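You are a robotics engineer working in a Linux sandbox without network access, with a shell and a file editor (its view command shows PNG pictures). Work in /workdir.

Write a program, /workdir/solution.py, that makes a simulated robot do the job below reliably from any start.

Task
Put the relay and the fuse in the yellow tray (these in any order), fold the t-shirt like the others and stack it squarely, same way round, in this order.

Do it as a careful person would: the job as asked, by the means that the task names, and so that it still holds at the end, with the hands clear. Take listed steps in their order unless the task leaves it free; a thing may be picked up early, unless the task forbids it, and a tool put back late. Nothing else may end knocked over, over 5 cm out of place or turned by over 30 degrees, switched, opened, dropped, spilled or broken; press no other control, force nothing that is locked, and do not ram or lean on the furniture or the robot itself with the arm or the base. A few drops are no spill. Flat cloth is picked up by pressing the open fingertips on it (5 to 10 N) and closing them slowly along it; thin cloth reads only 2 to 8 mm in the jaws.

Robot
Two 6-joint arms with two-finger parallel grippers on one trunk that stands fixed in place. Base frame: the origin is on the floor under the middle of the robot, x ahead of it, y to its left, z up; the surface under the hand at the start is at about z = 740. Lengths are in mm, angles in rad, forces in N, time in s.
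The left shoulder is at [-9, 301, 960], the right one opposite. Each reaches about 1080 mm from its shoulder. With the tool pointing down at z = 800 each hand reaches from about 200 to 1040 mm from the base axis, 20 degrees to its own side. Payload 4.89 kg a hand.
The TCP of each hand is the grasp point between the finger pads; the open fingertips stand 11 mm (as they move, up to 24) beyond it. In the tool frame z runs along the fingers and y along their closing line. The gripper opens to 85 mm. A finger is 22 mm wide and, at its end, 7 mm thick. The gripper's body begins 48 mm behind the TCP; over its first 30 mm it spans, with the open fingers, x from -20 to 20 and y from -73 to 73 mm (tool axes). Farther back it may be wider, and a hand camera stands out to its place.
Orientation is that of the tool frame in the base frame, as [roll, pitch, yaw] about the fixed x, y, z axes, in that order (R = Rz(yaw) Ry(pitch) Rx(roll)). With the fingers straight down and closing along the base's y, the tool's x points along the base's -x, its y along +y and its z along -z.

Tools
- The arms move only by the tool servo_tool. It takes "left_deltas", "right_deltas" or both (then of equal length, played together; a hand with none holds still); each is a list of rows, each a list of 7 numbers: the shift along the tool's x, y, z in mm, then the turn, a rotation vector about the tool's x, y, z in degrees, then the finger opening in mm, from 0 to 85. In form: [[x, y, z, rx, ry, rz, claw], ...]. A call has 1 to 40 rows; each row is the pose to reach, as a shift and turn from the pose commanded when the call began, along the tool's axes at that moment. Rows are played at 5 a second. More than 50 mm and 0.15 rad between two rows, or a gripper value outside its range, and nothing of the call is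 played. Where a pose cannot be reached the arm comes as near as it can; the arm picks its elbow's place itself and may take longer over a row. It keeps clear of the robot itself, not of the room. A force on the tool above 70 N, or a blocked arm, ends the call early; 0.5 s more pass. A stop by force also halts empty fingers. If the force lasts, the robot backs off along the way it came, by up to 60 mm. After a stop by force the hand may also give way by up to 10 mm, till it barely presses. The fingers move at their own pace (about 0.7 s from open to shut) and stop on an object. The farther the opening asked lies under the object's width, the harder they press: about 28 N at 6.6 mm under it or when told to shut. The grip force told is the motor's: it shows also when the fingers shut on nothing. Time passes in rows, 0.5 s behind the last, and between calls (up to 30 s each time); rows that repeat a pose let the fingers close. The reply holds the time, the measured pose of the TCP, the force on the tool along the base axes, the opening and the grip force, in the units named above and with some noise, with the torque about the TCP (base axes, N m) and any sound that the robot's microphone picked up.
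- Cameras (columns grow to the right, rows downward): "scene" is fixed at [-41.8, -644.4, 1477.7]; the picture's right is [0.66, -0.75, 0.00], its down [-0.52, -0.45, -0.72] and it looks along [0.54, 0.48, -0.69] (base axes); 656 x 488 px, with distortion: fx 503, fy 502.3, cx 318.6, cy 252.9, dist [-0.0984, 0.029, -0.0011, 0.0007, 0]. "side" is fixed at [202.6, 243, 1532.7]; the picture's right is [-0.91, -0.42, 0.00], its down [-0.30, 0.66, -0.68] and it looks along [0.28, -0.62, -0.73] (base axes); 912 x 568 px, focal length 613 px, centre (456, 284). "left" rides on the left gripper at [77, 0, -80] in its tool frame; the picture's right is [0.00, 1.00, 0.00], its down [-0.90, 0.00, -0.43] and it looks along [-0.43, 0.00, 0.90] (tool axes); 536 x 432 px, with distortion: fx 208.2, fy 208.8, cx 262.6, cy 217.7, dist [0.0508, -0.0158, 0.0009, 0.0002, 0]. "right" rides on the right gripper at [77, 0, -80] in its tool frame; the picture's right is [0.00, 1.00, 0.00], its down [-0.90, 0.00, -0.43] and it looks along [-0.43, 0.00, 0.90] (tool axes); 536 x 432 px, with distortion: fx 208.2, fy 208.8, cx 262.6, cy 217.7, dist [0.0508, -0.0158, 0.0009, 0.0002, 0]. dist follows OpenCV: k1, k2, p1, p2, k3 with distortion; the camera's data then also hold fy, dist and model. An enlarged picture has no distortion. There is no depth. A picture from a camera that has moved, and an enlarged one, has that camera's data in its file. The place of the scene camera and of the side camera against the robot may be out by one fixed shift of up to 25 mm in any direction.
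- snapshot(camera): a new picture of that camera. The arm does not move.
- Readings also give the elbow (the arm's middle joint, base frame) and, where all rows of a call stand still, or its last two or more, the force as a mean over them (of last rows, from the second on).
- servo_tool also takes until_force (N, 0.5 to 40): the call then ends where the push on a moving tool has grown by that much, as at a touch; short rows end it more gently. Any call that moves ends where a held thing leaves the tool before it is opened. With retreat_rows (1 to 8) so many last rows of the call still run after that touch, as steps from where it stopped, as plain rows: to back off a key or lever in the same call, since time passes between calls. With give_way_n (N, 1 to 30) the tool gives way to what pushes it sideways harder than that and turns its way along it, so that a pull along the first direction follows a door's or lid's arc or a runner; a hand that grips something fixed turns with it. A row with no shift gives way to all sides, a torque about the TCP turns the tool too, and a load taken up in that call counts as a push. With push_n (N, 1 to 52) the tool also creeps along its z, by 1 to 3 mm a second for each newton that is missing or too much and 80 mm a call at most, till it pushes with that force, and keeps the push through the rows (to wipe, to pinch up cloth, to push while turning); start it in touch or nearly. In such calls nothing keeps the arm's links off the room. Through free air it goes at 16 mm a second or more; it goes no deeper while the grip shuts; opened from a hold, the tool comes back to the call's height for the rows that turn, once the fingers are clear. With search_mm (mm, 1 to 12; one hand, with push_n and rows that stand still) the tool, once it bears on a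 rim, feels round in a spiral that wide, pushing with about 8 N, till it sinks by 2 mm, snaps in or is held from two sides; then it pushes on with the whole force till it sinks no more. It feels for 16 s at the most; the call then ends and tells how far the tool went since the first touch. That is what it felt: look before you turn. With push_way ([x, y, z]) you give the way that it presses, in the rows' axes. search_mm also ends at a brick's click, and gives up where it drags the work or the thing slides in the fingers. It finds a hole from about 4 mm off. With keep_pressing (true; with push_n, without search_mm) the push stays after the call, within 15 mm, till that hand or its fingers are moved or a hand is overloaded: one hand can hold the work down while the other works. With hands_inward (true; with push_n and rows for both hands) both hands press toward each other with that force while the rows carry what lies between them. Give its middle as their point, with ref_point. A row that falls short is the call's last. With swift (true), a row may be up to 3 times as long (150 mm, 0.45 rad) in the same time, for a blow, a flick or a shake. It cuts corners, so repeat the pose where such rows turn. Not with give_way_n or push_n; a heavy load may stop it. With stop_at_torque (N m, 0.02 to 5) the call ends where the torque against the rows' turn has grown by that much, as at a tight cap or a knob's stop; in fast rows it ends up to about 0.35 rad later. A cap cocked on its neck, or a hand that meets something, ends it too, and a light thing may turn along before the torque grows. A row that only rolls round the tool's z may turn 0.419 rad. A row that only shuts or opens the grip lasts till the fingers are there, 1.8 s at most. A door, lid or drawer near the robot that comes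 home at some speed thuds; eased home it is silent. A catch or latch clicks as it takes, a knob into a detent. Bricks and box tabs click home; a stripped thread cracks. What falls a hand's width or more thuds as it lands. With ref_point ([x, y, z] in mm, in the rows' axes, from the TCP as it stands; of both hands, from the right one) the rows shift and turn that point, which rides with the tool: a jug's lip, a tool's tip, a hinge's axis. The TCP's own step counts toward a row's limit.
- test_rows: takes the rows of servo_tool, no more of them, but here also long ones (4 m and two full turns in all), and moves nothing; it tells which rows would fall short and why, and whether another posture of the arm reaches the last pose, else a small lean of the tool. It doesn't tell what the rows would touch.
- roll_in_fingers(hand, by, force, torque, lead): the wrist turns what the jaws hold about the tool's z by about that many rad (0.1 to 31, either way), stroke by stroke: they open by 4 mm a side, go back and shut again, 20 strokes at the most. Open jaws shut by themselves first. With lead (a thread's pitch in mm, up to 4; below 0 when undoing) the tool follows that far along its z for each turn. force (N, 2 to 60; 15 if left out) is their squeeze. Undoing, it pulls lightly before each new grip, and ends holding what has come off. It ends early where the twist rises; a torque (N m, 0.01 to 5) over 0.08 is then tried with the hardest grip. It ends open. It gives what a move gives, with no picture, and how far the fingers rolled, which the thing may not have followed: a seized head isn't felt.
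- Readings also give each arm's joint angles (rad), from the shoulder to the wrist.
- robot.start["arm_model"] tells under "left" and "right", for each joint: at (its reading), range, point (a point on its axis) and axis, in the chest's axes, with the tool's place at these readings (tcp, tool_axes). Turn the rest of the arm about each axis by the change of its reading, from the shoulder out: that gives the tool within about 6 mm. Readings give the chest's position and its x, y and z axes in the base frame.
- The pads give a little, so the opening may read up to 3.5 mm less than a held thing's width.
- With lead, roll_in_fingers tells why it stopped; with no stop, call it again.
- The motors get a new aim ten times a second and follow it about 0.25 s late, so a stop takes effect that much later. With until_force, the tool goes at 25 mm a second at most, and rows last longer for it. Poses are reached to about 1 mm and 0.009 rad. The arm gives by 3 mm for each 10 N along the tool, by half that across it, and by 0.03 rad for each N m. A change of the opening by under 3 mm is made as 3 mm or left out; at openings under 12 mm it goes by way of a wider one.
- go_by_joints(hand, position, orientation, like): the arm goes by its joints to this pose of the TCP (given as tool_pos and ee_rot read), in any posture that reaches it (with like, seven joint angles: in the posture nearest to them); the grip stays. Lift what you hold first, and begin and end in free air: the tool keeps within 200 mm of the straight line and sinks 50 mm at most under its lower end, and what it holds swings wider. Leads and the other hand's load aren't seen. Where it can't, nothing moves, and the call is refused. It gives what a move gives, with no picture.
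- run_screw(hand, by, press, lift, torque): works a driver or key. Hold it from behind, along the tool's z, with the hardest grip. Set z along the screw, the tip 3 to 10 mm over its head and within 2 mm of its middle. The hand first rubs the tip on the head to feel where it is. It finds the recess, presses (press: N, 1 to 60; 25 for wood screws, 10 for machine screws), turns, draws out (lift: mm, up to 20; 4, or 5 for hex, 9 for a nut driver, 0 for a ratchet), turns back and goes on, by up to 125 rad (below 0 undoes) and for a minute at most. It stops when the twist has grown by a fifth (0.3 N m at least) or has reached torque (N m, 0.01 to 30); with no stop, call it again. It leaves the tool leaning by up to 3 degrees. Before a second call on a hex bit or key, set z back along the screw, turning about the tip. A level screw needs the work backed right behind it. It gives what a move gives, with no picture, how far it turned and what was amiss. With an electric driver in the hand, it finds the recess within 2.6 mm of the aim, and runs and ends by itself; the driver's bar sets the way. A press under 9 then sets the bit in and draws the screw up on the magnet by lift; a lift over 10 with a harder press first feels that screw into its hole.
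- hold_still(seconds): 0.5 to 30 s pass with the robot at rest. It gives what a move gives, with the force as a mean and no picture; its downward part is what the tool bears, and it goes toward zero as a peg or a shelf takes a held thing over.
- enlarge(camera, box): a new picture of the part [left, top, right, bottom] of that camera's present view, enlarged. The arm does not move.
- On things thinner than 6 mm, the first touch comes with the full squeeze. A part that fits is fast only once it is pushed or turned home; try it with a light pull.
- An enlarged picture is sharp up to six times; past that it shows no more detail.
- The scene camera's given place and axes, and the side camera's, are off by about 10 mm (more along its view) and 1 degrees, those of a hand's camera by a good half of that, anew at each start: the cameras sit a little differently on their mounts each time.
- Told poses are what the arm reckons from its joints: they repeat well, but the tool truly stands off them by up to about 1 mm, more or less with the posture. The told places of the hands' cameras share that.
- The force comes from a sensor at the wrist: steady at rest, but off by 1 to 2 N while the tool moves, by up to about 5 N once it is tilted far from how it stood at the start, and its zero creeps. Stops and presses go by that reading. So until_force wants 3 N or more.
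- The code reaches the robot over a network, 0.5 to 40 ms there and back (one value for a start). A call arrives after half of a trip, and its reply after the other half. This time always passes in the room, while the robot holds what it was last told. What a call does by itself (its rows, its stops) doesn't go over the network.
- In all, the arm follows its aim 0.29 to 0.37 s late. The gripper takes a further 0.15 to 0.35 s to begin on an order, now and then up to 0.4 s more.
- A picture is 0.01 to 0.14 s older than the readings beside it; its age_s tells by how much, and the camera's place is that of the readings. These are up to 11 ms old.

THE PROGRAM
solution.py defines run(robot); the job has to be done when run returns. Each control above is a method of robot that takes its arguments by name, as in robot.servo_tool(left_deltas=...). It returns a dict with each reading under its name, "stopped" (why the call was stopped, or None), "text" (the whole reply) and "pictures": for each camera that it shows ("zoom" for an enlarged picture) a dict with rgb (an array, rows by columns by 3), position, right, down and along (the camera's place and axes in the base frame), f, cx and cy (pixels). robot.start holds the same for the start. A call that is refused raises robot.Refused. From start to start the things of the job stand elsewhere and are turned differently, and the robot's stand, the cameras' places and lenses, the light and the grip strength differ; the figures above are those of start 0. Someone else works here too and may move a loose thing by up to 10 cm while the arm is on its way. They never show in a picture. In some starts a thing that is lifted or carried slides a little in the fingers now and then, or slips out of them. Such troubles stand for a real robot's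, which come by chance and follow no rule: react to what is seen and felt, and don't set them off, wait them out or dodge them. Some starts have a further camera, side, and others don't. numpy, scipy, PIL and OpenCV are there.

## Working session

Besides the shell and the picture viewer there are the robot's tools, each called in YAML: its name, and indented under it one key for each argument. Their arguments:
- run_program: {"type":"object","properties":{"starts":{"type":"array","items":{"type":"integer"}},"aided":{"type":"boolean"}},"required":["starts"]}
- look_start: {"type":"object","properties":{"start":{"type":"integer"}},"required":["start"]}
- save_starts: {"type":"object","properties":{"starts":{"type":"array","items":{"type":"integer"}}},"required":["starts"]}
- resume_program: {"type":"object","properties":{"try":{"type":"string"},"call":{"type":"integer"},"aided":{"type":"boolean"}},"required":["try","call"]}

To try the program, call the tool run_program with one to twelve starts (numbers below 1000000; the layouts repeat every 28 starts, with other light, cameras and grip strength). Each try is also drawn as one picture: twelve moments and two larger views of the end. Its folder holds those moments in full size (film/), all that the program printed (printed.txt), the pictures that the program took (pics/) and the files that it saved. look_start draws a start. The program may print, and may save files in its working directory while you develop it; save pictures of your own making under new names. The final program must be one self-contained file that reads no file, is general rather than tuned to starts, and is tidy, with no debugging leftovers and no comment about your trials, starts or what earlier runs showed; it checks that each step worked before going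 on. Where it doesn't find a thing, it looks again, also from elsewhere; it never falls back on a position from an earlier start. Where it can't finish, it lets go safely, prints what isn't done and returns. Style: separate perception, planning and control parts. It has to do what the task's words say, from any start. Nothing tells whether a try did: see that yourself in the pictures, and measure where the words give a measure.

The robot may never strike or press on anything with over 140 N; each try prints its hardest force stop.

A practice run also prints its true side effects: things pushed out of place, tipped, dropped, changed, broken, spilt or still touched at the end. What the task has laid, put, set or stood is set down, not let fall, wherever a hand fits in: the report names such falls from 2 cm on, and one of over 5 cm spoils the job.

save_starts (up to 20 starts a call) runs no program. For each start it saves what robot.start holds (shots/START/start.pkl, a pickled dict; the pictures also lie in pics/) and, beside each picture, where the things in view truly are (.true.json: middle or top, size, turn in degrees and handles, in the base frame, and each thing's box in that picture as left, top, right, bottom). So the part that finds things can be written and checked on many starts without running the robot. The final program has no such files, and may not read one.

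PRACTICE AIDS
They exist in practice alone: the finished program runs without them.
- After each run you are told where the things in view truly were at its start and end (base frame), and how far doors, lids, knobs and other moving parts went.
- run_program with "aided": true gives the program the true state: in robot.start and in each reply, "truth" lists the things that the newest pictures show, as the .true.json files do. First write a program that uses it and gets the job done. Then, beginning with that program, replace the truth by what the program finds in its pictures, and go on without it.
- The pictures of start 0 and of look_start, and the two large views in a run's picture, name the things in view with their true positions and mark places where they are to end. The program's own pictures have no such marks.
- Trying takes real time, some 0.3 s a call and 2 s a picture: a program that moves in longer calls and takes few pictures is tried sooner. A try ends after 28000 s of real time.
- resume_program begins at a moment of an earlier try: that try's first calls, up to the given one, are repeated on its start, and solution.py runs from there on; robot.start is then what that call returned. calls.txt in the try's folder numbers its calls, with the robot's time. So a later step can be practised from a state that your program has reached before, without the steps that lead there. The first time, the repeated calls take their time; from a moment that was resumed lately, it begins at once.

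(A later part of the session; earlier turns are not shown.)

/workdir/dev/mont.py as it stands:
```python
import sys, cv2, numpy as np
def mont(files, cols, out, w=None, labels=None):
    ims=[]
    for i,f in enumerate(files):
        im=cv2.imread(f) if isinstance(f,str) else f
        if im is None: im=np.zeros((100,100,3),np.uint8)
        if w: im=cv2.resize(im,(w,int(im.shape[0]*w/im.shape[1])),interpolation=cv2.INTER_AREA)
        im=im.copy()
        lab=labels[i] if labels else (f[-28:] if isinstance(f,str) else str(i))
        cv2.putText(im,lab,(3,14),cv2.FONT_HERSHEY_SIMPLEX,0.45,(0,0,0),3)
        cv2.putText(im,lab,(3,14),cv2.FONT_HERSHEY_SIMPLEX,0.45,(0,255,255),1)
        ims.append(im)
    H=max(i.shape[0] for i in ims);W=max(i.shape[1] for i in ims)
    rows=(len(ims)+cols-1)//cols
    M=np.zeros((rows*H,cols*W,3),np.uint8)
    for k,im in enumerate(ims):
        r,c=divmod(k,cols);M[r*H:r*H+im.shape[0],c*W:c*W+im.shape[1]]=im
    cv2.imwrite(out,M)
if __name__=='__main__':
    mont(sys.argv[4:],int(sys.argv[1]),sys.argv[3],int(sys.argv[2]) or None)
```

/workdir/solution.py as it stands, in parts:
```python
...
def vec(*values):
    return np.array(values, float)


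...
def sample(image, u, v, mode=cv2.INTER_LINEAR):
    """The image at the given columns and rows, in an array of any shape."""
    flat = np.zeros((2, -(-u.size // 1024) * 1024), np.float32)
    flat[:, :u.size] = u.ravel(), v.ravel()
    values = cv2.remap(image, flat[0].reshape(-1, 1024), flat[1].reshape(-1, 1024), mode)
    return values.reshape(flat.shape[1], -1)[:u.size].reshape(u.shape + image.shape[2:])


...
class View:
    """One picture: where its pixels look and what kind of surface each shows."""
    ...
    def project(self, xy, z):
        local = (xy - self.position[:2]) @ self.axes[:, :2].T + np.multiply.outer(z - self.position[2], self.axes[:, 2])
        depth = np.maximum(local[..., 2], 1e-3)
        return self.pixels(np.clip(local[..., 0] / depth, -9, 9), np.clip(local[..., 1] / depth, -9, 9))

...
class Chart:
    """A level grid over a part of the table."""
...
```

run_program:
  starts: [2,18,16,22,7,23]
  aided: true

```text
start 2: the program ran to its end; ended at 61 s after 37 calls; force stops 0; side effects: ts pile was pushed out of place; picture: runs/017_start2/film.png
truly, at the start (base frame, mm): relay middle [602.0, 146.0, 758.0], turned 168.0 degrees; yellow tray top [790.0, 205.0, 744.0], turned -90.0 degrees; fuse middle [657.0, -46.0, 765.0], turned -28.0 degrees; orange t-shirt middle [885.0, -199.0, 785.0], its own corners (two of the hem, then the upper outer ends) [[889.0, -188.0, 795.0], [798.0, -194.0, 741.0], [865.0, -180.0, 741.0], [862.0, -323.0, 741.0]], the middle of its top edge [873.0, -236.0, 744.0], 13% lying open; yellow tray middle [790.0, 205.0, 755.0], turned -90.0 degrees; grey plug middle [555.0, 431.0, 746.0], turned -90.0 degrees; green plug middle [595.0, 443.0, 746.0], turned -90.0 degrees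; brown plug middle [635.0, 455.0, 746.0], turned -90.0 degrees; black plug middle [715.0, 443.0, 746.0], turned -90.0 degrees; blue plug middle [675.0, 455.0, 746.0], turned -90.0 degrees
truly, at the end (base frame, mm): relay middle [602.0, 146.0, 758.0], turned 168.0 degrees; yellow tray top [790.0, 205.0, 744.0], turned -90.0 degrees; fuse middle [657.0, -46.0, 765.0], turned -28.0 degrees; orange t-shirt middle [885.0, -199.0, 785.0], its own corners (two of the hem, then the upper outer ends) [[889.0, -188.0, 795.0], [798.0, -194.0, 741.0], [865.0, -180.0, 741.0], [862.0, -323.0, 741.0]], the middle of its top edge [873.0, -236.0, 744.0], 13% lying open; folded orange t-shirt middle [815.0, -840.0, 769.0], turned -126.0 degrees; wire reel middle [1063.0, -761.0, 763.0], turned -89.0 degrees; folded orange t-shirt middle [809.0, -832.0, 749.0], turned -126.0 degrees; wire reel middle [1140.0, -825.0, 763.0], turned -90.0 degrees; wire reel middle [1130.0, -695.0, 763.0], turned -90.0 degrees

start 18: the program ran to its end; ended at 66 s after 40 calls; force stops 0; side effects: ts pile was pushed out of place; picture: runs/017_start18/film.png
truly, at the start (base frame, mm): relay middle [377.0, 116.0, 758.0], turned 152.0 degrees; yellow tray top [590.0, 205.0, 744.0], turned -90.0 degrees; fuse middle [448.0, 91.0, 765.0], turned 22.0 degrees; orange t-shirt middle [687.0, -250.0, 785.0], its own corners (two of the hem, then the upper outer ends) [[684.0, -238.0, 795.0], [610.0, -290.0, 741.0], [660.0, -244.0, 741.0], [732.0, -367.0, 741.0]], the middle of its top edge [696.0, -287.0, 744.0], 13% lying open; yellow tray middle [590.0, 205.0, 755.0], turned -90.0 degrees; link knob middle [632.0, 580.0, 830.0], turned to -45.0 degrees (shut -45.0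, open 45.0); black plug middle [515.0, 443.0, 746.0], turned -90.0 degrees; blue plug middle [475.0, 455.0, 746.0], turned -90.0 degrees; wire reel middle [900.0, 235.0, 763.0], turned -90.0 degrees; brown plug middle [435.0, 455.0, 746.0], turned -90.0 degrees
truly, at the end (base frame, mm): relay middle [377.0, 116.0, 758.0], turned 152.0 degrees; yellow tray top [590.0, 205.0, 744.0], turned -90.0 degrees; fuse middle [448.0, 91.0, 765.0], turned 22.0 degrees; orange t-shirt middle [687.0, -250.0, 785.0], its own corners (two of the hem, then the upper outer ends) [[684.0, -238.0, 795.0], [610.0, -290.0, 741.0], [660.0, -244.0, 741.0], [732.0, -367.0, 741.0]], the middle of its top edge [696.0, -287.0, 744.0], 13% lying open; folded orange t-shirt middle [612.0, -727.0, 769.0], turned -116.0 degrees; folded orange t-shirt middle [614.0, -723.0, 749.0], turned -119.0 degrees; wire reel middle [880.0, -746.0, 763.0], turned -105.0 degrees; wire reel middle [930.0, -695.0, 763.0], turned -90.0 degrees
truly, parts that move: link knob turns from -45 (shut) to 45 (open) degrees: -45 at the start, -45 to -45 on the way, -45 at the end

start 16: the program ran to its end; ended at 59 s after 38 calls; force stops 2, the hardest at 83 N; side effects: ts pile was pushed out of place; picture: runs/017_start16/film.png
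truly, at the start (base frame, mm): relay middle [523.0, 38.0, 758.0], turned 123.0 degrees; yellow tray top [690.0, 205.0, 744.0], turned -90.0 degrees; fuse middle [539.0, 212.0, 765.0], turned 28.0 degrees; orange t-shirt middle [716.0, -181.0, 785.0], its own corners (two of the hem, then the upper outer ends) [[719.0, -169.0, 795.0], [630.0, -186.0, 741.0], [695.0, -165.0, 741.0], [709.0, -306.0, 741.0]], the middle of its top edge [709.0, -219.0, 744.0], 13% lying open; yellow tray middle [690.0, 205.0, 755.0], turned -90.0 degrees; black plug middle [615.0, 443.0, 746.0], turned -90.0 degrees; link knob middle [732.0, 580.0, 830.0], turned to -45.0 degrees (shut -45.0, open 45.0); blue plug middle [575.0, 455.0, 746.0], turned -90.0 degrees; brown plug middle [535.0, 455.0, 746.0], turned -90.0 degrees; green plug middle [495.0, 443.0, 746.0], turned -90.0 degrees; wire reel middle [1000.0, 235.0, 763.0], turned -90.0 degrees; grey plug middle [455.0, 431.0, 746.0], turned -90.0 degrees; folded orange t-shirt middle [644.0, -676.0, 769.0], turned -83.0 degrees
truly, at the end (base frame, mm): relay middle [523.0, 38.0, 758.0], turned 123.0 degrees; yellow tray top [690.0, 205.0, 744.0], turned -90.0 degrees; fuse middle [539.0, 212.0, 765.0], turned 28.0 degrees; orange t-shirt middle [716.0, -181.0, 785.0], its own corners (two of the hem, then the upper outer ends) [[719.0, -169.0, 795.0], [630.0, -186.0, 741.0], [695.0, -165.0, 741.0], [709.0, -306.0, 741.0]], the middle of its top edge [709.0, -219.0, 744.0], 13% lying open; folded orange t-shirt middle [728.0, -715.0, 769.0], turned -110.0 degrees; folded orange t-shirt middle [729.0, -712.0, 749.0], turned -111.0 degrees; wire reel middle [954.0, -762.0, 763.0], turned -97.0 degrees; wire reel middle [1030.0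, -695.0, 763.0], turned -90.0 degrees
truly, parts that move: link knob turns from -45 (shut) to 45 (open) degrees: -45 at the start, -45 to -45 on the way, -45 at the end

start 22: the program ran to its end; ended at 70 s after 40 calls; force stops 0; side effects: black reel was pushed out of place; ts pile was pushed out of place; picture: runs/017_start22/film.png
truly, at the start (base frame, mm): relay middle [290.0, 170.0, 758.0], turned 12.0 degrees; yellow tray top [540.0, 255.0, 744.0], turned -90.0 degrees; fuse middle [391.0, 82.0, 765.0], turned 89.0 degrees; orange t-shirt middle [590.0, -113.0, 785.0], its own corners (two of the hem, then the upper outer ends) [[593.0, -101.0, 795.0], [503.0, -109.0, 741.0], [570.0, -95.0, 741.0], [570.0, -237.0, 741.0]], the middle of its top edge [579.0, -150.0, 744.0], 13% lying open; yellow tray middle [540.0, 255.0, 755.0], turned -90.0 degrees; wire reel middle [850.0, 285.0, 763.0], turned -90.0 degrees
truly, at the end (base frame, mm): relay middle [290.0, 170.0, 758.0], turned 12.0 degrees; yellow tray top [540.0, 255.0, 744.0], turned -90.0 degrees; fuse middle [391.0, 82.0, 765.0], turned 89.0 degrees; orange t-shirt middle [590.0, -113.0, 785.0], its own corners (two of the hem, then the upper outer ends) [[593.0, -101.0, 795.0], [503.0, -109.0, 741.0], [570.0, -95.0, 741.0], [570.0, -237.0, 741.0]], the middle of its top edge [579.0, -150.0, 744.0], 13% lying open; folded orange t-shirt middle [558.0, -676.0, 769.0], turned -97.0 degrees; folded orange t-shirt middle [580.0, -681.0, 749.0], turned -100.0 degrees; wire reel middle [853.0, -582.0, 763.0], turned -114.0 degrees; wire reel middle [906.0, -630.0, 763.0], turned -108.0 degrees

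start 7: the program ran to its end; ended at 65 s after 40 calls; force stops 0; side effects: black reel was pushed out of place; picture: runs/017_start7/film.png
truly, at the start (base frame, mm): relay middle [476.0, 233.0, 758.0], turned -109.0 degrees; yellow tray top [690.0, 205.0, 744.0], turned -90.0 degrees; fuse middle [518.0, -92.0, 765.0], turned -135.0 degrees; orange t-shirt middle [754.0, -235.0, 785.0], its own corners (two of the hem, then the upper outer ends) [[756.0, -223.0, 795.0], [669.0, -249.0, 741.0], [731.0, -221.0, 741.0], [760.0, -360.0, 741.0]], the middle of its top edge [751.0, -273.0, 744.0], 13% lying open; yellow tray middle [690.0, 205.0, 755.0], turned -90.0 degrees; folded orange t-shirt middle [667.0, -635.0, 769.0], turned -91.0 degrees; folded orange t-shirt middle [684.0, -633.0, 749.0], turned -94.0 degrees
truly, at the end (base frame, mm): relay middle [476.0, 233.0, 758.0], turned -109.0 degrees; yellow tray top [690.0, 205.0, 744.0], turned -90.0 degrees; fuse middle [518.0, -92.0, 765.0], turned -135.0 degrees; orange t-shirt middle [724.0, -259.0, 779.0], its own corners (two of the hem, then the upper outer ends) [[733.0, -250.0, 787.0], [666.0, -249.0, 742.0], [731.0, -221.0, 741.0], [631.0, -428.0, 741.0]], the middle of its top edge [750.0, -276.0, 744.0], 14% lying open; folded orange t-shirt middle [706.0, -654.0, 769.0], turned -106.0 degrees; folded orange t-shirt middle [713.0, -651.0, 749.0], turned -109.0 degrees

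start 23: the program ran to its end; ended at 58 s after 36 calls; force stops 3, the hardest at 94 N; side effects: ts pile was pushed out of place; picture: runs/017_start23/film.png
truly, at the start (base frame, mm): relay middle [523.0, 120.0, 758.0], turned 56.0 degrees; yellow tray top [690.0, 205.0, 744.0], turned -90.0 degrees; fuse middle [532.0, 270.0, 765.0], turned -138.0 degrees; orange t-shirt middle [697.0, -220.0, 785.0], its own corners (two of the hem, then the upper outer ends) [[698.0, -208.0, 795.0], [612.0, -237.0, 741.0], [673.0, -207.0, 741.0], [707.0, -345.0, 741.0]], the middle of its top edge [695.0, -258.0, 744.0], 13% lying open; yellow tray middle [690.0, 205.0, 755.0], turned -90.0 degrees; grey plug middle [455.0, 431.0, 746.0], turned -90.0 degrees; green plug middle [495.0, 443.0, 746.0], turned -90.0 degrees; brown plug middle [535.0, 455.0, 746.0], turned -90.0 degrees; blue plug middle [575.0, 455.0, 746.0], turned -90.0 degrees; black plug middle [615.0, 443.0, 746.0], turned -90.0 degrees; link knob middle [732.0, 580.0, 830.0], turned to -45.0 degrees (shut -45.0, open 45.0)
truly, at the end (base frame, mm): relay middle [523.0, 120.0, 758.0], turned 56.0 degrees; yellow tray top [690.0, 205.0, 744.0], turned -90.0 degrees; fuse middle [532.0, 270.0, 765.0], turned -138.0 degrees; orange t-shirt middle [697.0, -220.0, 785.0], its own corners (two of the hem, then the upper outer ends) [[698.0, -208.0, 795.0], [612.0, -237.0, 741.0], [673.0, -207.0, 741.0], [707.0, -345.0, 741.0]], the middle of its top edge [695.0, -258.0, 744.0], 13% lying open; folded orange t-shirt middle [722.0, -687.0, 769.0], turned -121.0 degrees; folded orange t-shirt middle [714.0, -664.0, 749.0], turned -114.0 degrees; wire reel middle [951.0, -766.0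, 763.0], turned -90.0 degrees
truly, parts that move: link knob turns from -45 (shut) to 45 (open) degrees: -45 at the start, -45 to -45 on the way, -45 at the end
```

```bash
cd /workdir; for s in 2 18 16 22 7 23; do echo == $s; cut -c1-170 runs/017_start$s/log.txt | grep -v '^ *F'; done
```

```text
== 2
layout 2 {'shoulder': (192, 22, False)}
c 135 0 85
   truth [([729.0, -662.0, 749.0], -5.0), ([712.0, -662.0, 769.0], -2.0)] 12
push 1 -125 110 expect [ 681. -758.] -48 yaw -95
   truth [([684.0, -756.0, 749.0], -41.0), ([671.0, -760.0, 769.0], -40.0)] 28
push 3 -125 150 expect [ 819. -708.] -100 yaw 49
   truth [([822.0, -714.0, 749.0], -92.0), ([825.0, -701.0, 769.0], -96.0)] 46
push 2 80 90 expect [ 836. -802.] -69 yaw -92
   stop 18 stopped in row 3 (right hand): the held thing left the tool; the commanded pose is now the measured one
TROUBLE a move was cut short: stopped in row 3 (right hand): the held thing left the tool; the commanded pose is now the measured one
   truth [([835.0, -798.0, 749.0], -74.0), ([841.0, -800.0, 769.0], -75.0)] 61
push 0 80 100 expect [ 788. -711.] -49 yaw -74
WHY [('left', np.float64(47.0), [615.0, 2.0, 1271.0, 0.0, 12.0, 0.0, 85.0], 'low', np.float64(561.0), 'wall', np.float64(544.0)), ('right', np.float64(-14.0), [977.0, -10
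WHY [('left', np.float64(47.0), [615.0, 2.0, 1271.0, 0.0, 12.0, 0.0, 85.0], 'low', np.float64(561.0), 'wall', np.float64(544.0)), ('right', np.float64(-27.0), [977.0, -10
TROUBLE the arms have no room for a move
   truth [([835.0, -798.0, 749.0], -74.0), ([841.0, -800.0, 769.0], -75.0)] 64
push 3 0 60 expect [ 893. -781.] -74 yaw 16
   truth [([885.0, -784.0, 749.0], -74.0), ([890.0, -786.0, 769.0], -75.0)] 77
push 1 125 100 expect [ 805. -841.] -35 yaw 16
   truth [([809.0, -832.0, 749.0], -36.0), ([815.0, -840.0, 769.0], -36.0)] 95
== 18
layout 18 {'slow': True}
c 180 0 85
   truth [([580.0, -698.0, 749.0], -6.0), ([564.0, -697.0, 769.0], -3.0)] 13
push 1 -125 110 expect [ 546. -802.] -30 yaw -96
   truth [([540.0, -774.0, 749.0], -34.0), ([526.0, -780.0, 769.0], -32.0)] 27
push 3 -125 150 expect [ 654. -680.] -67 yaw 56
   truth [([645.0, -708.0, 749.0], -73.0), ([644.0, -698.0, 769.0], -74.0)] 43
push 2 80 90 expect [ 681. -790.] -60 yaw -73
   truth [([667.0, -780.0, 749.0], -66.0), ([681.0, -788.0, 769.0], -64.0)] 57
push 0 80 100 expect [ 616. -695.] -52 yaw -66
   truth [([622.0, -691.0, 749.0], -55.0), ([624.0, -691.0, 769.0], -52.0)] 70
push 3 0 60 expect [ 671. -657.] -55 yaw 35
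   truth [([663.0, -663.0, 749.0], -54.0), ([669.0, -660.0, 769.0], -52.0)] 83
push 1 125 100 expect [ 595. -736.] -32 yaw -144
   truth [([614.0, -723.0, 749.0], -29.0), ([612.0, -727.0, 769.0], -26.0)] 102
== 16
layout 16 {'shoulder': (135, 22, False)}
c 235 0 85
   truth [([659.0, -663.0, 749.0], 4.0), ([644.0, -676.0, 769.0], 7.0)] 12
push 1 -125 110 expect [ 653. -773.] -10 yaw -86
   truth [([632.0, -748.0, 749.0], -19.0), ([618.0, -755.0, 769.0], -16.0)] 24
push 3 -125 150 expect [ 704. -617.] -38 yaw -109
   truth [([708.0, -655.0, 749.0], -52.0), ([707.0, -651.0, 769.0], -50.0)] 41
push 2 80 90 expect [ 768. -722.] -45 yaw -52
   stop 17 stopped in row 8 (right hand): the force on the tool passed its limit at 70 N (the readings are from after the stop); the commanded pose is now the me
TROUBLE a move was cut short: stopped in row 8 (right hand): the force on the tool passed its limit at 70 N (the readings are from after the stop); the commanded pose is 
   truth [([749.0, -685.0, 749.0], -44.0), ([755.0, -693.0, 769.0], -42.0)] 51
push 0 80 100 expect [ 672. -621.] -36 yaw -44
   stop 20 stopped in row 5 (right hand): the force on the tool passed its limit at 83 N (the readings are from after the stop); the commanded pose is now the me
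TROUBLE a move was cut short: stopped in row 5 (right hand): the force on the tool passed its limit at 83 N (the readings are from after the stop); the commanded pose is 
   truth [([723.0, -673.0, 749.0], -42.0), ([723.0, -679.0, 769.0], -40.0)] 61
push 3 0 60 expect [ 763. -628.] -42 yaw 48
   truth [([757.0, -638.0, 749.0], -42.0), ([763.0, -639.0, 769.0], -41.0)] 73
push 1 125 100 expect [ 699. -719.] -29 yaw -132
   truth [([729.0, -712.0, 749.0], -21.0), ([728.0, -715.0, 769.0], -20.0)] 88
== 22
layout 22 {'shoulder': (192, 22, False)}
c 135 15 85
   truth [([522.0, -567.0, 749.0], -1.0), ([505.0, -572.0, 769.0], 2.0)] 13
push 1 -125 110 expect [ 498. -670.] -56 yaw -91
   truth [([492.0, -670.0, 749.0], -44.0), ([480.0, -673.0, 769.0], -44.0)] 29
push 3 -125 150 expect [ 620. -614.] -118 yaw 46
   truth [([634.0, -633.0, 749.0], -106.0), ([635.0, -620.0, 769.0], -110.0)] 47
push 2 80 90 expect [ 614. -719.] -71 yaw -106
   truth [([618.0, -716.0, 749.0], -78.0), ([619.0, -717.0, 769.0], -77.0)] 64
push 0 80 100 expect [ 590. -622.] -39 yaw -78
   truth [([596.0, -636.0, 749.0], -52.0), ([590.0, -621.0, 769.0], -47.0)] 79
push 3 0 60 expect [ 643. -599.] -52 yaw 38
   truth [([639.0, -603.0, 749.0], -52.0), ([631.0, -591.0, 769.0], -49.0)] 95
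push 1 125 100 expect [ 574. -675.] -2 yaw -142
   truth [([580.0, -681.0, 749.0], -10.0), ([558.0, -676.0, 769.0], -7.0)] 113
== 7
layout 7 {}
c 200 15 85
   truth [([684.0, -633.0, 749.0], -4.0), ([667.0, -635.0, 769.0], -1.0)] 12
push 1 -125 110 expect [ 681. -742.] -29 yaw -94
   truth [([662.0, -708.0, 749.0], -33.0), ([650.0, -714.0, 769.0], -32.0)] 27
push 3 -125 150 expect [ 747. -587.] -67 yaw 57
   truth [([746.0, -639.0, 749.0], -76.0), ([740.0, -628.0, 769.0], -75.0)] 42
push 2 80 90 expect [ 757. -728.] -60 yaw -76
   truth [([752.0, -716.0, 749.0], -63.0), ([757.0, -722.0, 769.0], -60.0)] 57
push 0 80 100 expect [ 716. -623.] -45 yaw -63
   truth [([713.0, -633.0, 749.0], -45.0), ([709.0, -635.0, 769.0], -41.0)] 71
push 3 0 60 expect [ 755. -591.] -45 yaw 45
   truth [([753.0, -593.0, 749.0], -45.0), ([752.0, -593.0, 769.0], -41.0)] 84
push 1 125 100 expect [ 678. -659.] -22 yaw -135
   truth [([713.0, -651.0, 749.0], -19.0), ([706.0, -654.0, 769.0], -16.0)] 156
== 23
layout 23 {}
c 160 0 0
   truth [([668.0, -601.0, 749.0], -10.0), ([652.0, -600.0, 769.0], -7.0)] 14
push 1 -125 110 expect [ 621. -699.] -41 yaw -100
   truth [([643.0, -652.0, 749.0], -33.0), ([609.0, -678.0, 769.0], -41.0)] 30
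push 3 -125 150 expect [ 762. -566.] -75 yaw 57
   stop 13 stopped in row 12 (right hand): the force on the tool passed its limit at 70 N (the readings are from after the stop); the commanded pose is now the m
TROUBLE a move was cut short: stopped in row 12 (right hand): the force on the tool passed its limit at 70 N (the readings are from after the stop); the commanded pose is
   truth [([699.0, -613.0, 749.0], -59.0), ([683.0, -611.0, 769.0], -72.0)] 42
push 2 80 90 expect [ 756. -683.] -43 yaw -59
   stop 16 stopped in row 6 (right hand): the force on the tool passed its limit at 70 N (the readings are from after the stop); the commanded pose is now the me
TROUBLE a move was cut short: stopped in row 6 (right hand): the force on the tool passed its limit at 70 N (the readings are from after the stop); the commanded pose is 
   truth [([713.0, -627.0, 749.0], -55.0), ([715.0, -649.0, 769.0], -64.0)] 52
push 0 80 100 expect [ 644. -555.] -37 yaw -55
   stop 19 stopped in row 4 (right hand): the force on the tool passed its limit at 94 N (the readings are from after the stop); the commanded pose is now the me
TROUBLE a move was cut short: stopped in row 4 (right hand): the force on the tool passed its limit at 94 N (the readings are from after the stop); the commanded pose is 
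   truth [([713.0, -627.0, 749.0], -55.0), ([715.0, -649.0, 769.0], -64.0)] 62
push 3 0 60 expect [ 762. -593.] -55 yaw 35
   truth [([756.0, -596.0, 749.0], -55.0), ([766.0, -613.0, 769.0], -64.0)] 77
push 1 125 100 expect [ 691. -671.] -27 yaw 35
   truth [([714.0, -664.0, 749.0], -24.0), ([722.0, -687.0, 769.0], -31.0)] 94
```

```bash
cd /workdir; ls runs/017_start2/pics | head -40; python3 dev/mont.py 4 480 view/a.jpg $(ls runs/017_start2/pics/*right.png | tail -7) $(ls runs/017_start22/pics/*right.png | tail -5)
```

```text
000_left.json
000_left.png
000_right.json
000_right.png
000_scene.json
000_scene.png
000_side.json
000_side.png
002_left.json
002_left.png
003_right.json
003_right.png
005_left.json
005_left.png
006_right.json
006_right.png
009_right.json
009_right.png
015_right.json
015_right.png
019_scene.json
019_scene.png
022_right.json
022_right.png
029_right.json
029_right.png
031_right.json
031_right.png
035_scene.json
035_scene.png
038_right.json
038_right.png
045_right.json
045_right.png
```

View /workdir/view/a.jpg

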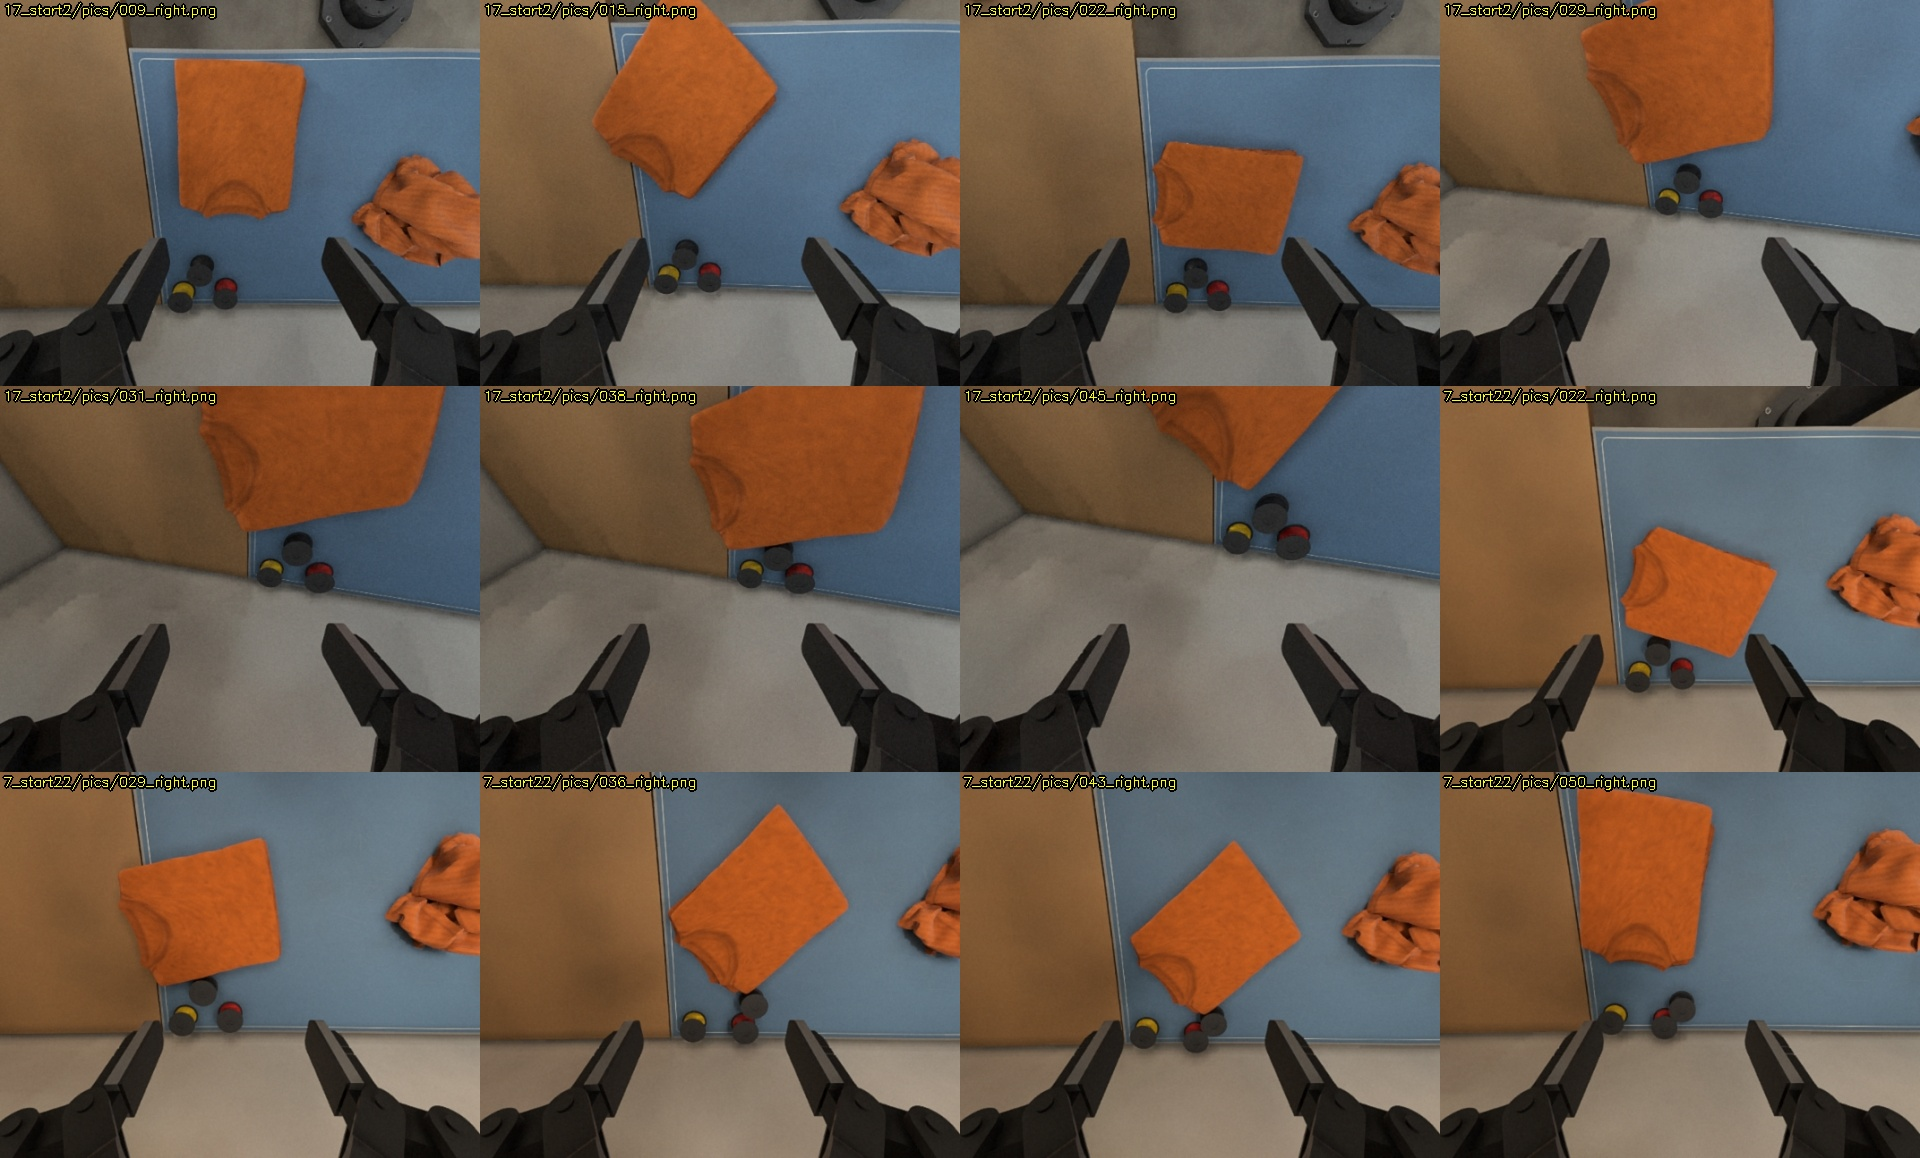

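```bash
cd /workdir; ls runs/017_start16; cut -c1-260 runs/017_start16/calls.txt | sed -n 22,42p; grep -n 'stop\|F ' runs/017_start16/log.txt | cut -c1-400; grep 'F ' runs/017_start{2,18,22,7,23}/log.txt
```

```text
calls.txt
film
film.png
log.txt
pics
printed.txt
solution.py
22 33.6 s servo_tool
23 33.6 s snapshot
24 36.7 s servo_tool
25 38.1 s servo_tool
26 40.1 s servo_tool
27 40.1 s snapshot
28 43.0 s servo_tool
29 45.0 s servo_tool
30 45.0 s snapshot
31 46.9 s servo_tool
32 48.7 s servo_tool
33 48.7 s snapshot
34 52.4 s servo_tool
35 54.8 s servo_tool
36 56.6 s servo_tool
37 59.3 s servo_tool
38 59.3 s snapshot
5:   F [0.7 0.7 0.3]
8:   F [-0.2 -0.9 -0.1]
11:   stop 17 stopped in row 8 (right hand): the force on the tool passed its limit at 70 N (the readings are from after the stop); the commanded pose is now the me
12:TROUBLE a move was cut short: stopped in row 8 (right hand): the force on the tool passed its limit at 70 N (the readings are from after the stop); the commanded pose is now the measured one
15:   stop 20 stopped in row 5 (right hand): the force on the tool passed its limit at 83 N (the readings are from after the stop); the commanded pose is now the me
16:TROUBLE a move was cut short: stopped in row 5 (right hand): the force on the tool passed its limit at 83 N (the readings are from after the stop); the commanded pose is now the measured one
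19:   F [-4.7 -4.4 10. ]
22:   F [0.9 2.7 2.9]
runs/017_start2/log.txt:   F [ 2.3  7.3 16.1]
runs/017_start2/log.txt:   F [-4.   0.2  5.3]
runs/017_start2/log.txt:   F [1.8 5.4 9.3]
runs/017_start2/log.txt:   F [-5.2 -1.3  8. ]
runs/017_start2/log.txt:   F [4.4 0.  7.1]
runs/017_start18/log.txt:   F [ 1.3  5.8 10.1]
runs/017_start18/log.txt:   F [-3.4 -2.5  4.6]
runs/017_start18/log.txt:   F [-2.2 11.4 19.3]
runs/017_start18/log.txt:   F [ 0.5 -1.   0.9]
runs/017_start18/log.txt:   F [-6.4 -2.7  7.6]
runs/017_start18/log.txt:   F [3.2 2.2 6.6]
runs/017_start22/log.txt:   F [ 2.2  8.5 14.9]
runs/017_start22/log.txt:   F [-2.8 -0.4  1.8]
runs/017_start22/log.txt:   F [ 4.1  6.5 11.6]
runs/017_start22/log.txt:   F [ -1.9 -10.   14.7]
runs/017_start22/log.txt:   F [-3.6 -2.4 -0.4]
runs/017_start22/log.txt:   F [ 3.   4.6 11.9]
runs/017_start7/log.txt:   F [ 0.   7.8 11.3]
runs/017_start7/log.txt:   F [-1.7 -0.3 -0.6]
runs/017_start7/log.txt:   F [-0.2  8.1 12.3]
runs/017_start7/log.txt:   F [ 1.  -1.5 -0.7]
runs/017_start7/log.txt:   F [-1.8 -2.4  1.2]
runs/017_start7/log.txt:   F [3.8 4.5 8.4]
runs/017_start23/log.txt:   F [ 3.6 11.8 20. ]
runs/017_start23/log.txt:   F [-4.3 -3.3  6.3]
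runs/017_start23/log.txt:   F [2.3 5.3 6.1]
```

View /workdir/runs/017_start16/film.png

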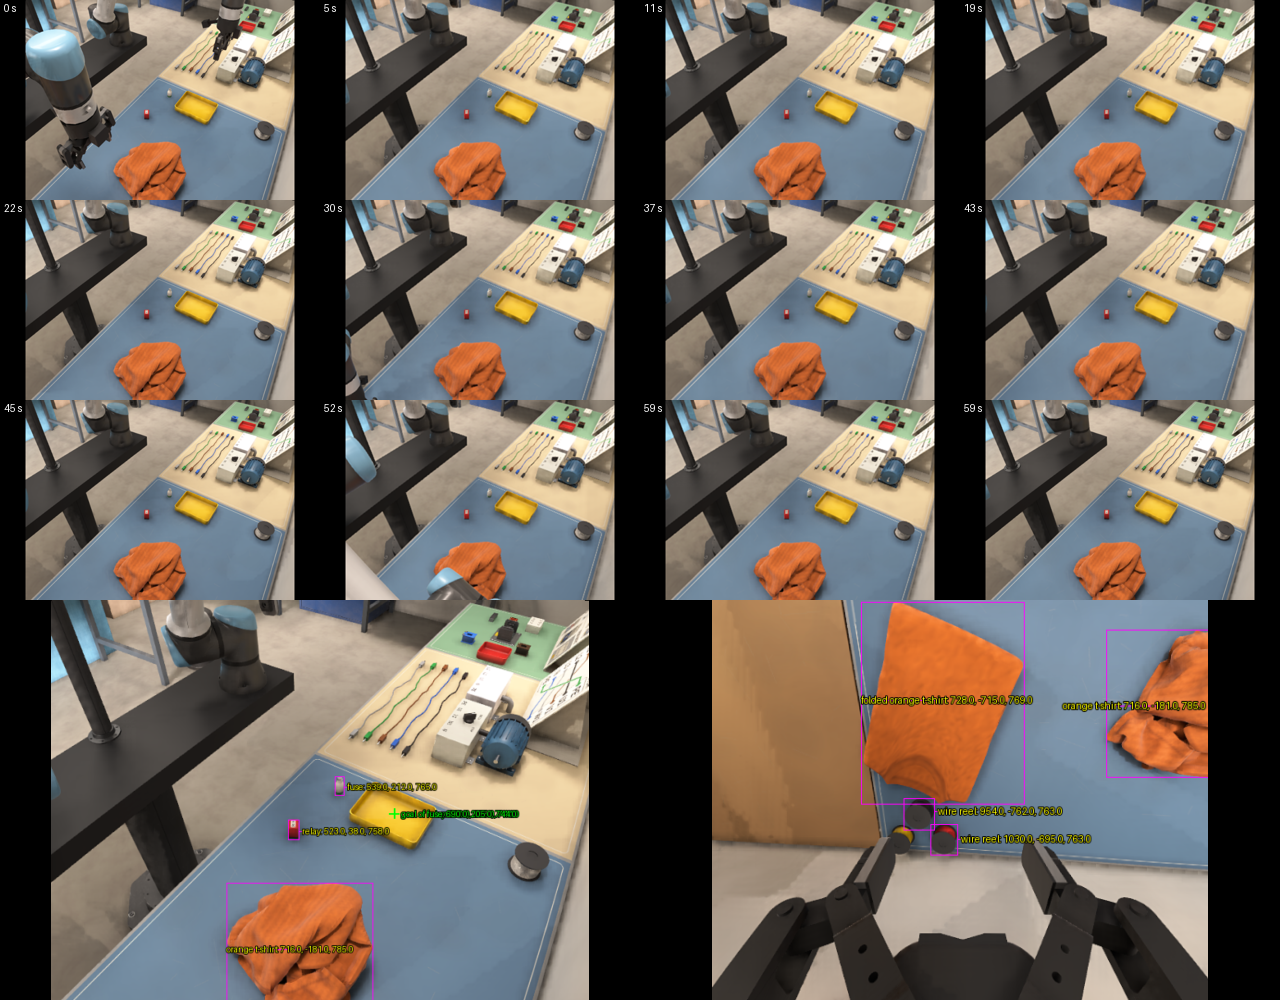

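```bash
cd /workdir; cat dev/lib.py | head -40; cat > dev/t_wood.py <<'EOF'
import sys, glob, json, runpy, numpy as np, cv2
g = runpy.run_path('/workdir/solution.py'); globals().update({k: v for k, v in g.items() if not k.startswith('__')})
def load(p):
    d = json.load(open(p[:-4] + '.json')); d['rgb'] = cv2.imread(p)[..., ::-1]; return d
L = json.load(open('/workdir/sim/layouts.json'))
for run in sorted(glob.glob('/workdir/runs/01[37]_start*')):
    k = int(run.split('start')[1]); l = L[str(k % 28)]
    p = sorted(glob.glob(run + '/pics/*right.png'))[3 if '017' in run else 2]; v = View(load(p))
    hsv = cv2.cvtColor(v.rgb / 255, cv2.COLOR_RGB2HSV)
    wood = Chart((l['near'] + 50, l['y0'] - 1300), (l['near'] + 500, l['y0'] - 1130), 8).xy.reshape(-1, 2); pl = Chart(vec(*l['pile'][:2]) - 110, vec(*l['pile'][:2]) + 110, 8).xy.reshape(-1, 2)
    o = []
    for xy, z in ((wood, 740), (pl, 779)):
        s = sample(hsv, *v.project(xy, z)); s = s[s[:, 2] > .1]; o.append(np.percentile(s, (1, 50, 99), 0).T.round(2).tolist() if len(s) else None)
    print(run[-12:], np.round(o[0], 2).tolist() if o[0] else None, np.round(o[1], 2).tolist())
EOF
cd /tmp && python3 /workdir/dev/t_wood.py
```

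```text
import sys, glob, json, numpy as np, cv2
sys.path.insert(0,'/workdir/dev')
from ortho import load
from mont import mont
G={}
def lib(*parts):
    src=''.join(open(f'/workdir/src/{p}.py').read() for p in parts)
    exec(compile(src,'lib','exec'),G); return G
PAL=np.array([[40,40,40],[180,120,60],[40,120,240],[0,230,230],[60,0,255],[255,255,255]],np.uint8)
/013_start16 [[30.54, 31.82, 33.29], [0.4, 0.43, 0.45], [0.53, 0.6, 0.68]] [[22.42, 23.93, 24.94], [0.74, 0.76, 0.78], [0.63, 0.79, 0.85]]
/013_start18 [[29.97, 31.8, 33.56], [0.4, 0.45, 0.47], [0.45, 0.6, 0.77]] [[21.63, 23.33, 24.6], [0.73, 0.75, 0.77], [0.56, 0.79, 0.91]]
s/013_start2 [[28.53, 30.29, 32.07], [0.41, 0.45, 0.48], [0.53, 0.63, 0.69]] [[21.28, 22.9, 23.65], [0.75, 0.77, 0.79], [0.65, 0.83, 0.9]]
/013_start22 [[29.41, 30.63, 31.98], [0.43, 0.47, 0.49], [0.56, 0.59, 0.65]] [[22.54, 23.69, 24.26], [0.77, 0.79, 0.8], [0.69, 0.85, 0.89]]
/013_start24 [[30.54, 32.24, 34.01], [0.37, 0.41, 0.43], [0.49, 0.56, 0.63]] [[16.19, 24.11, 72.72], [0.34, 0.75, 0.76], [0.53, 0.76, 0.82]]
s/013_start6 [[30.43, 32.42, 34.26], [0.39, 0.42, 0.45], [0.6, 0.68, 0.78]] [[22.72, 24.48, 26.31], [0.72, 0.74, 0.76], [0.75, 0.9, 0.92]]
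/017_start16 [[29.91, 31.42, 33.0], [0.39, 0.43, 0.46], [0.53, 0.6, 0.7]] [[22.34, 23.97, 25.14], [0.74, 0.76, 0.78], [0.63, 0.81, 0.88]]
/017_start18 [[30.68, 32.32, 34.07], [0.39, 0.44, 0.46], [0.44, 0.57, 0.75]] [[22.0, 23.72, 25.1], [0.73, 0.74, 0.76], [0.56, 0.77, 0.86]]
s/017_start2 [[28.94, 31.21, 33.3], [0.39, 0.45, 0.48], [0.53, 0.61, 0.72]] [[21.85, 23.37, 24.32], [0.75, 0.78, 0.8], [0.66, 0.85, 0.94]]
/017_start22 [[29.39, 30.72, 32.0], [0.43, 0.46, 0.49], [0.57, 0.6, 0.64]] [[22.28, 23.66, 24.28], [0.77, 0.78, 0.81], [0.68, 0.84, 0.89]]
/017_start23 [[30.61, 31.54, 32.83], [0.42, 0.46, 0.49], [0.54, 0.7, 0.86]] [[21.52, 22.89, 23.43], [0.75, 0.76, 0.78], [0.65, 0.93, 1.03]]
s/017_start7 [[29.73, 31.93, 34.35], [0.38, 0.42, 0.46], [0.48, 0.59, 0.72]] [[22.29, 23.92, 24.91], [0.74, 0.76, 0.78], [0.59, 0.79, 0.88]]
```

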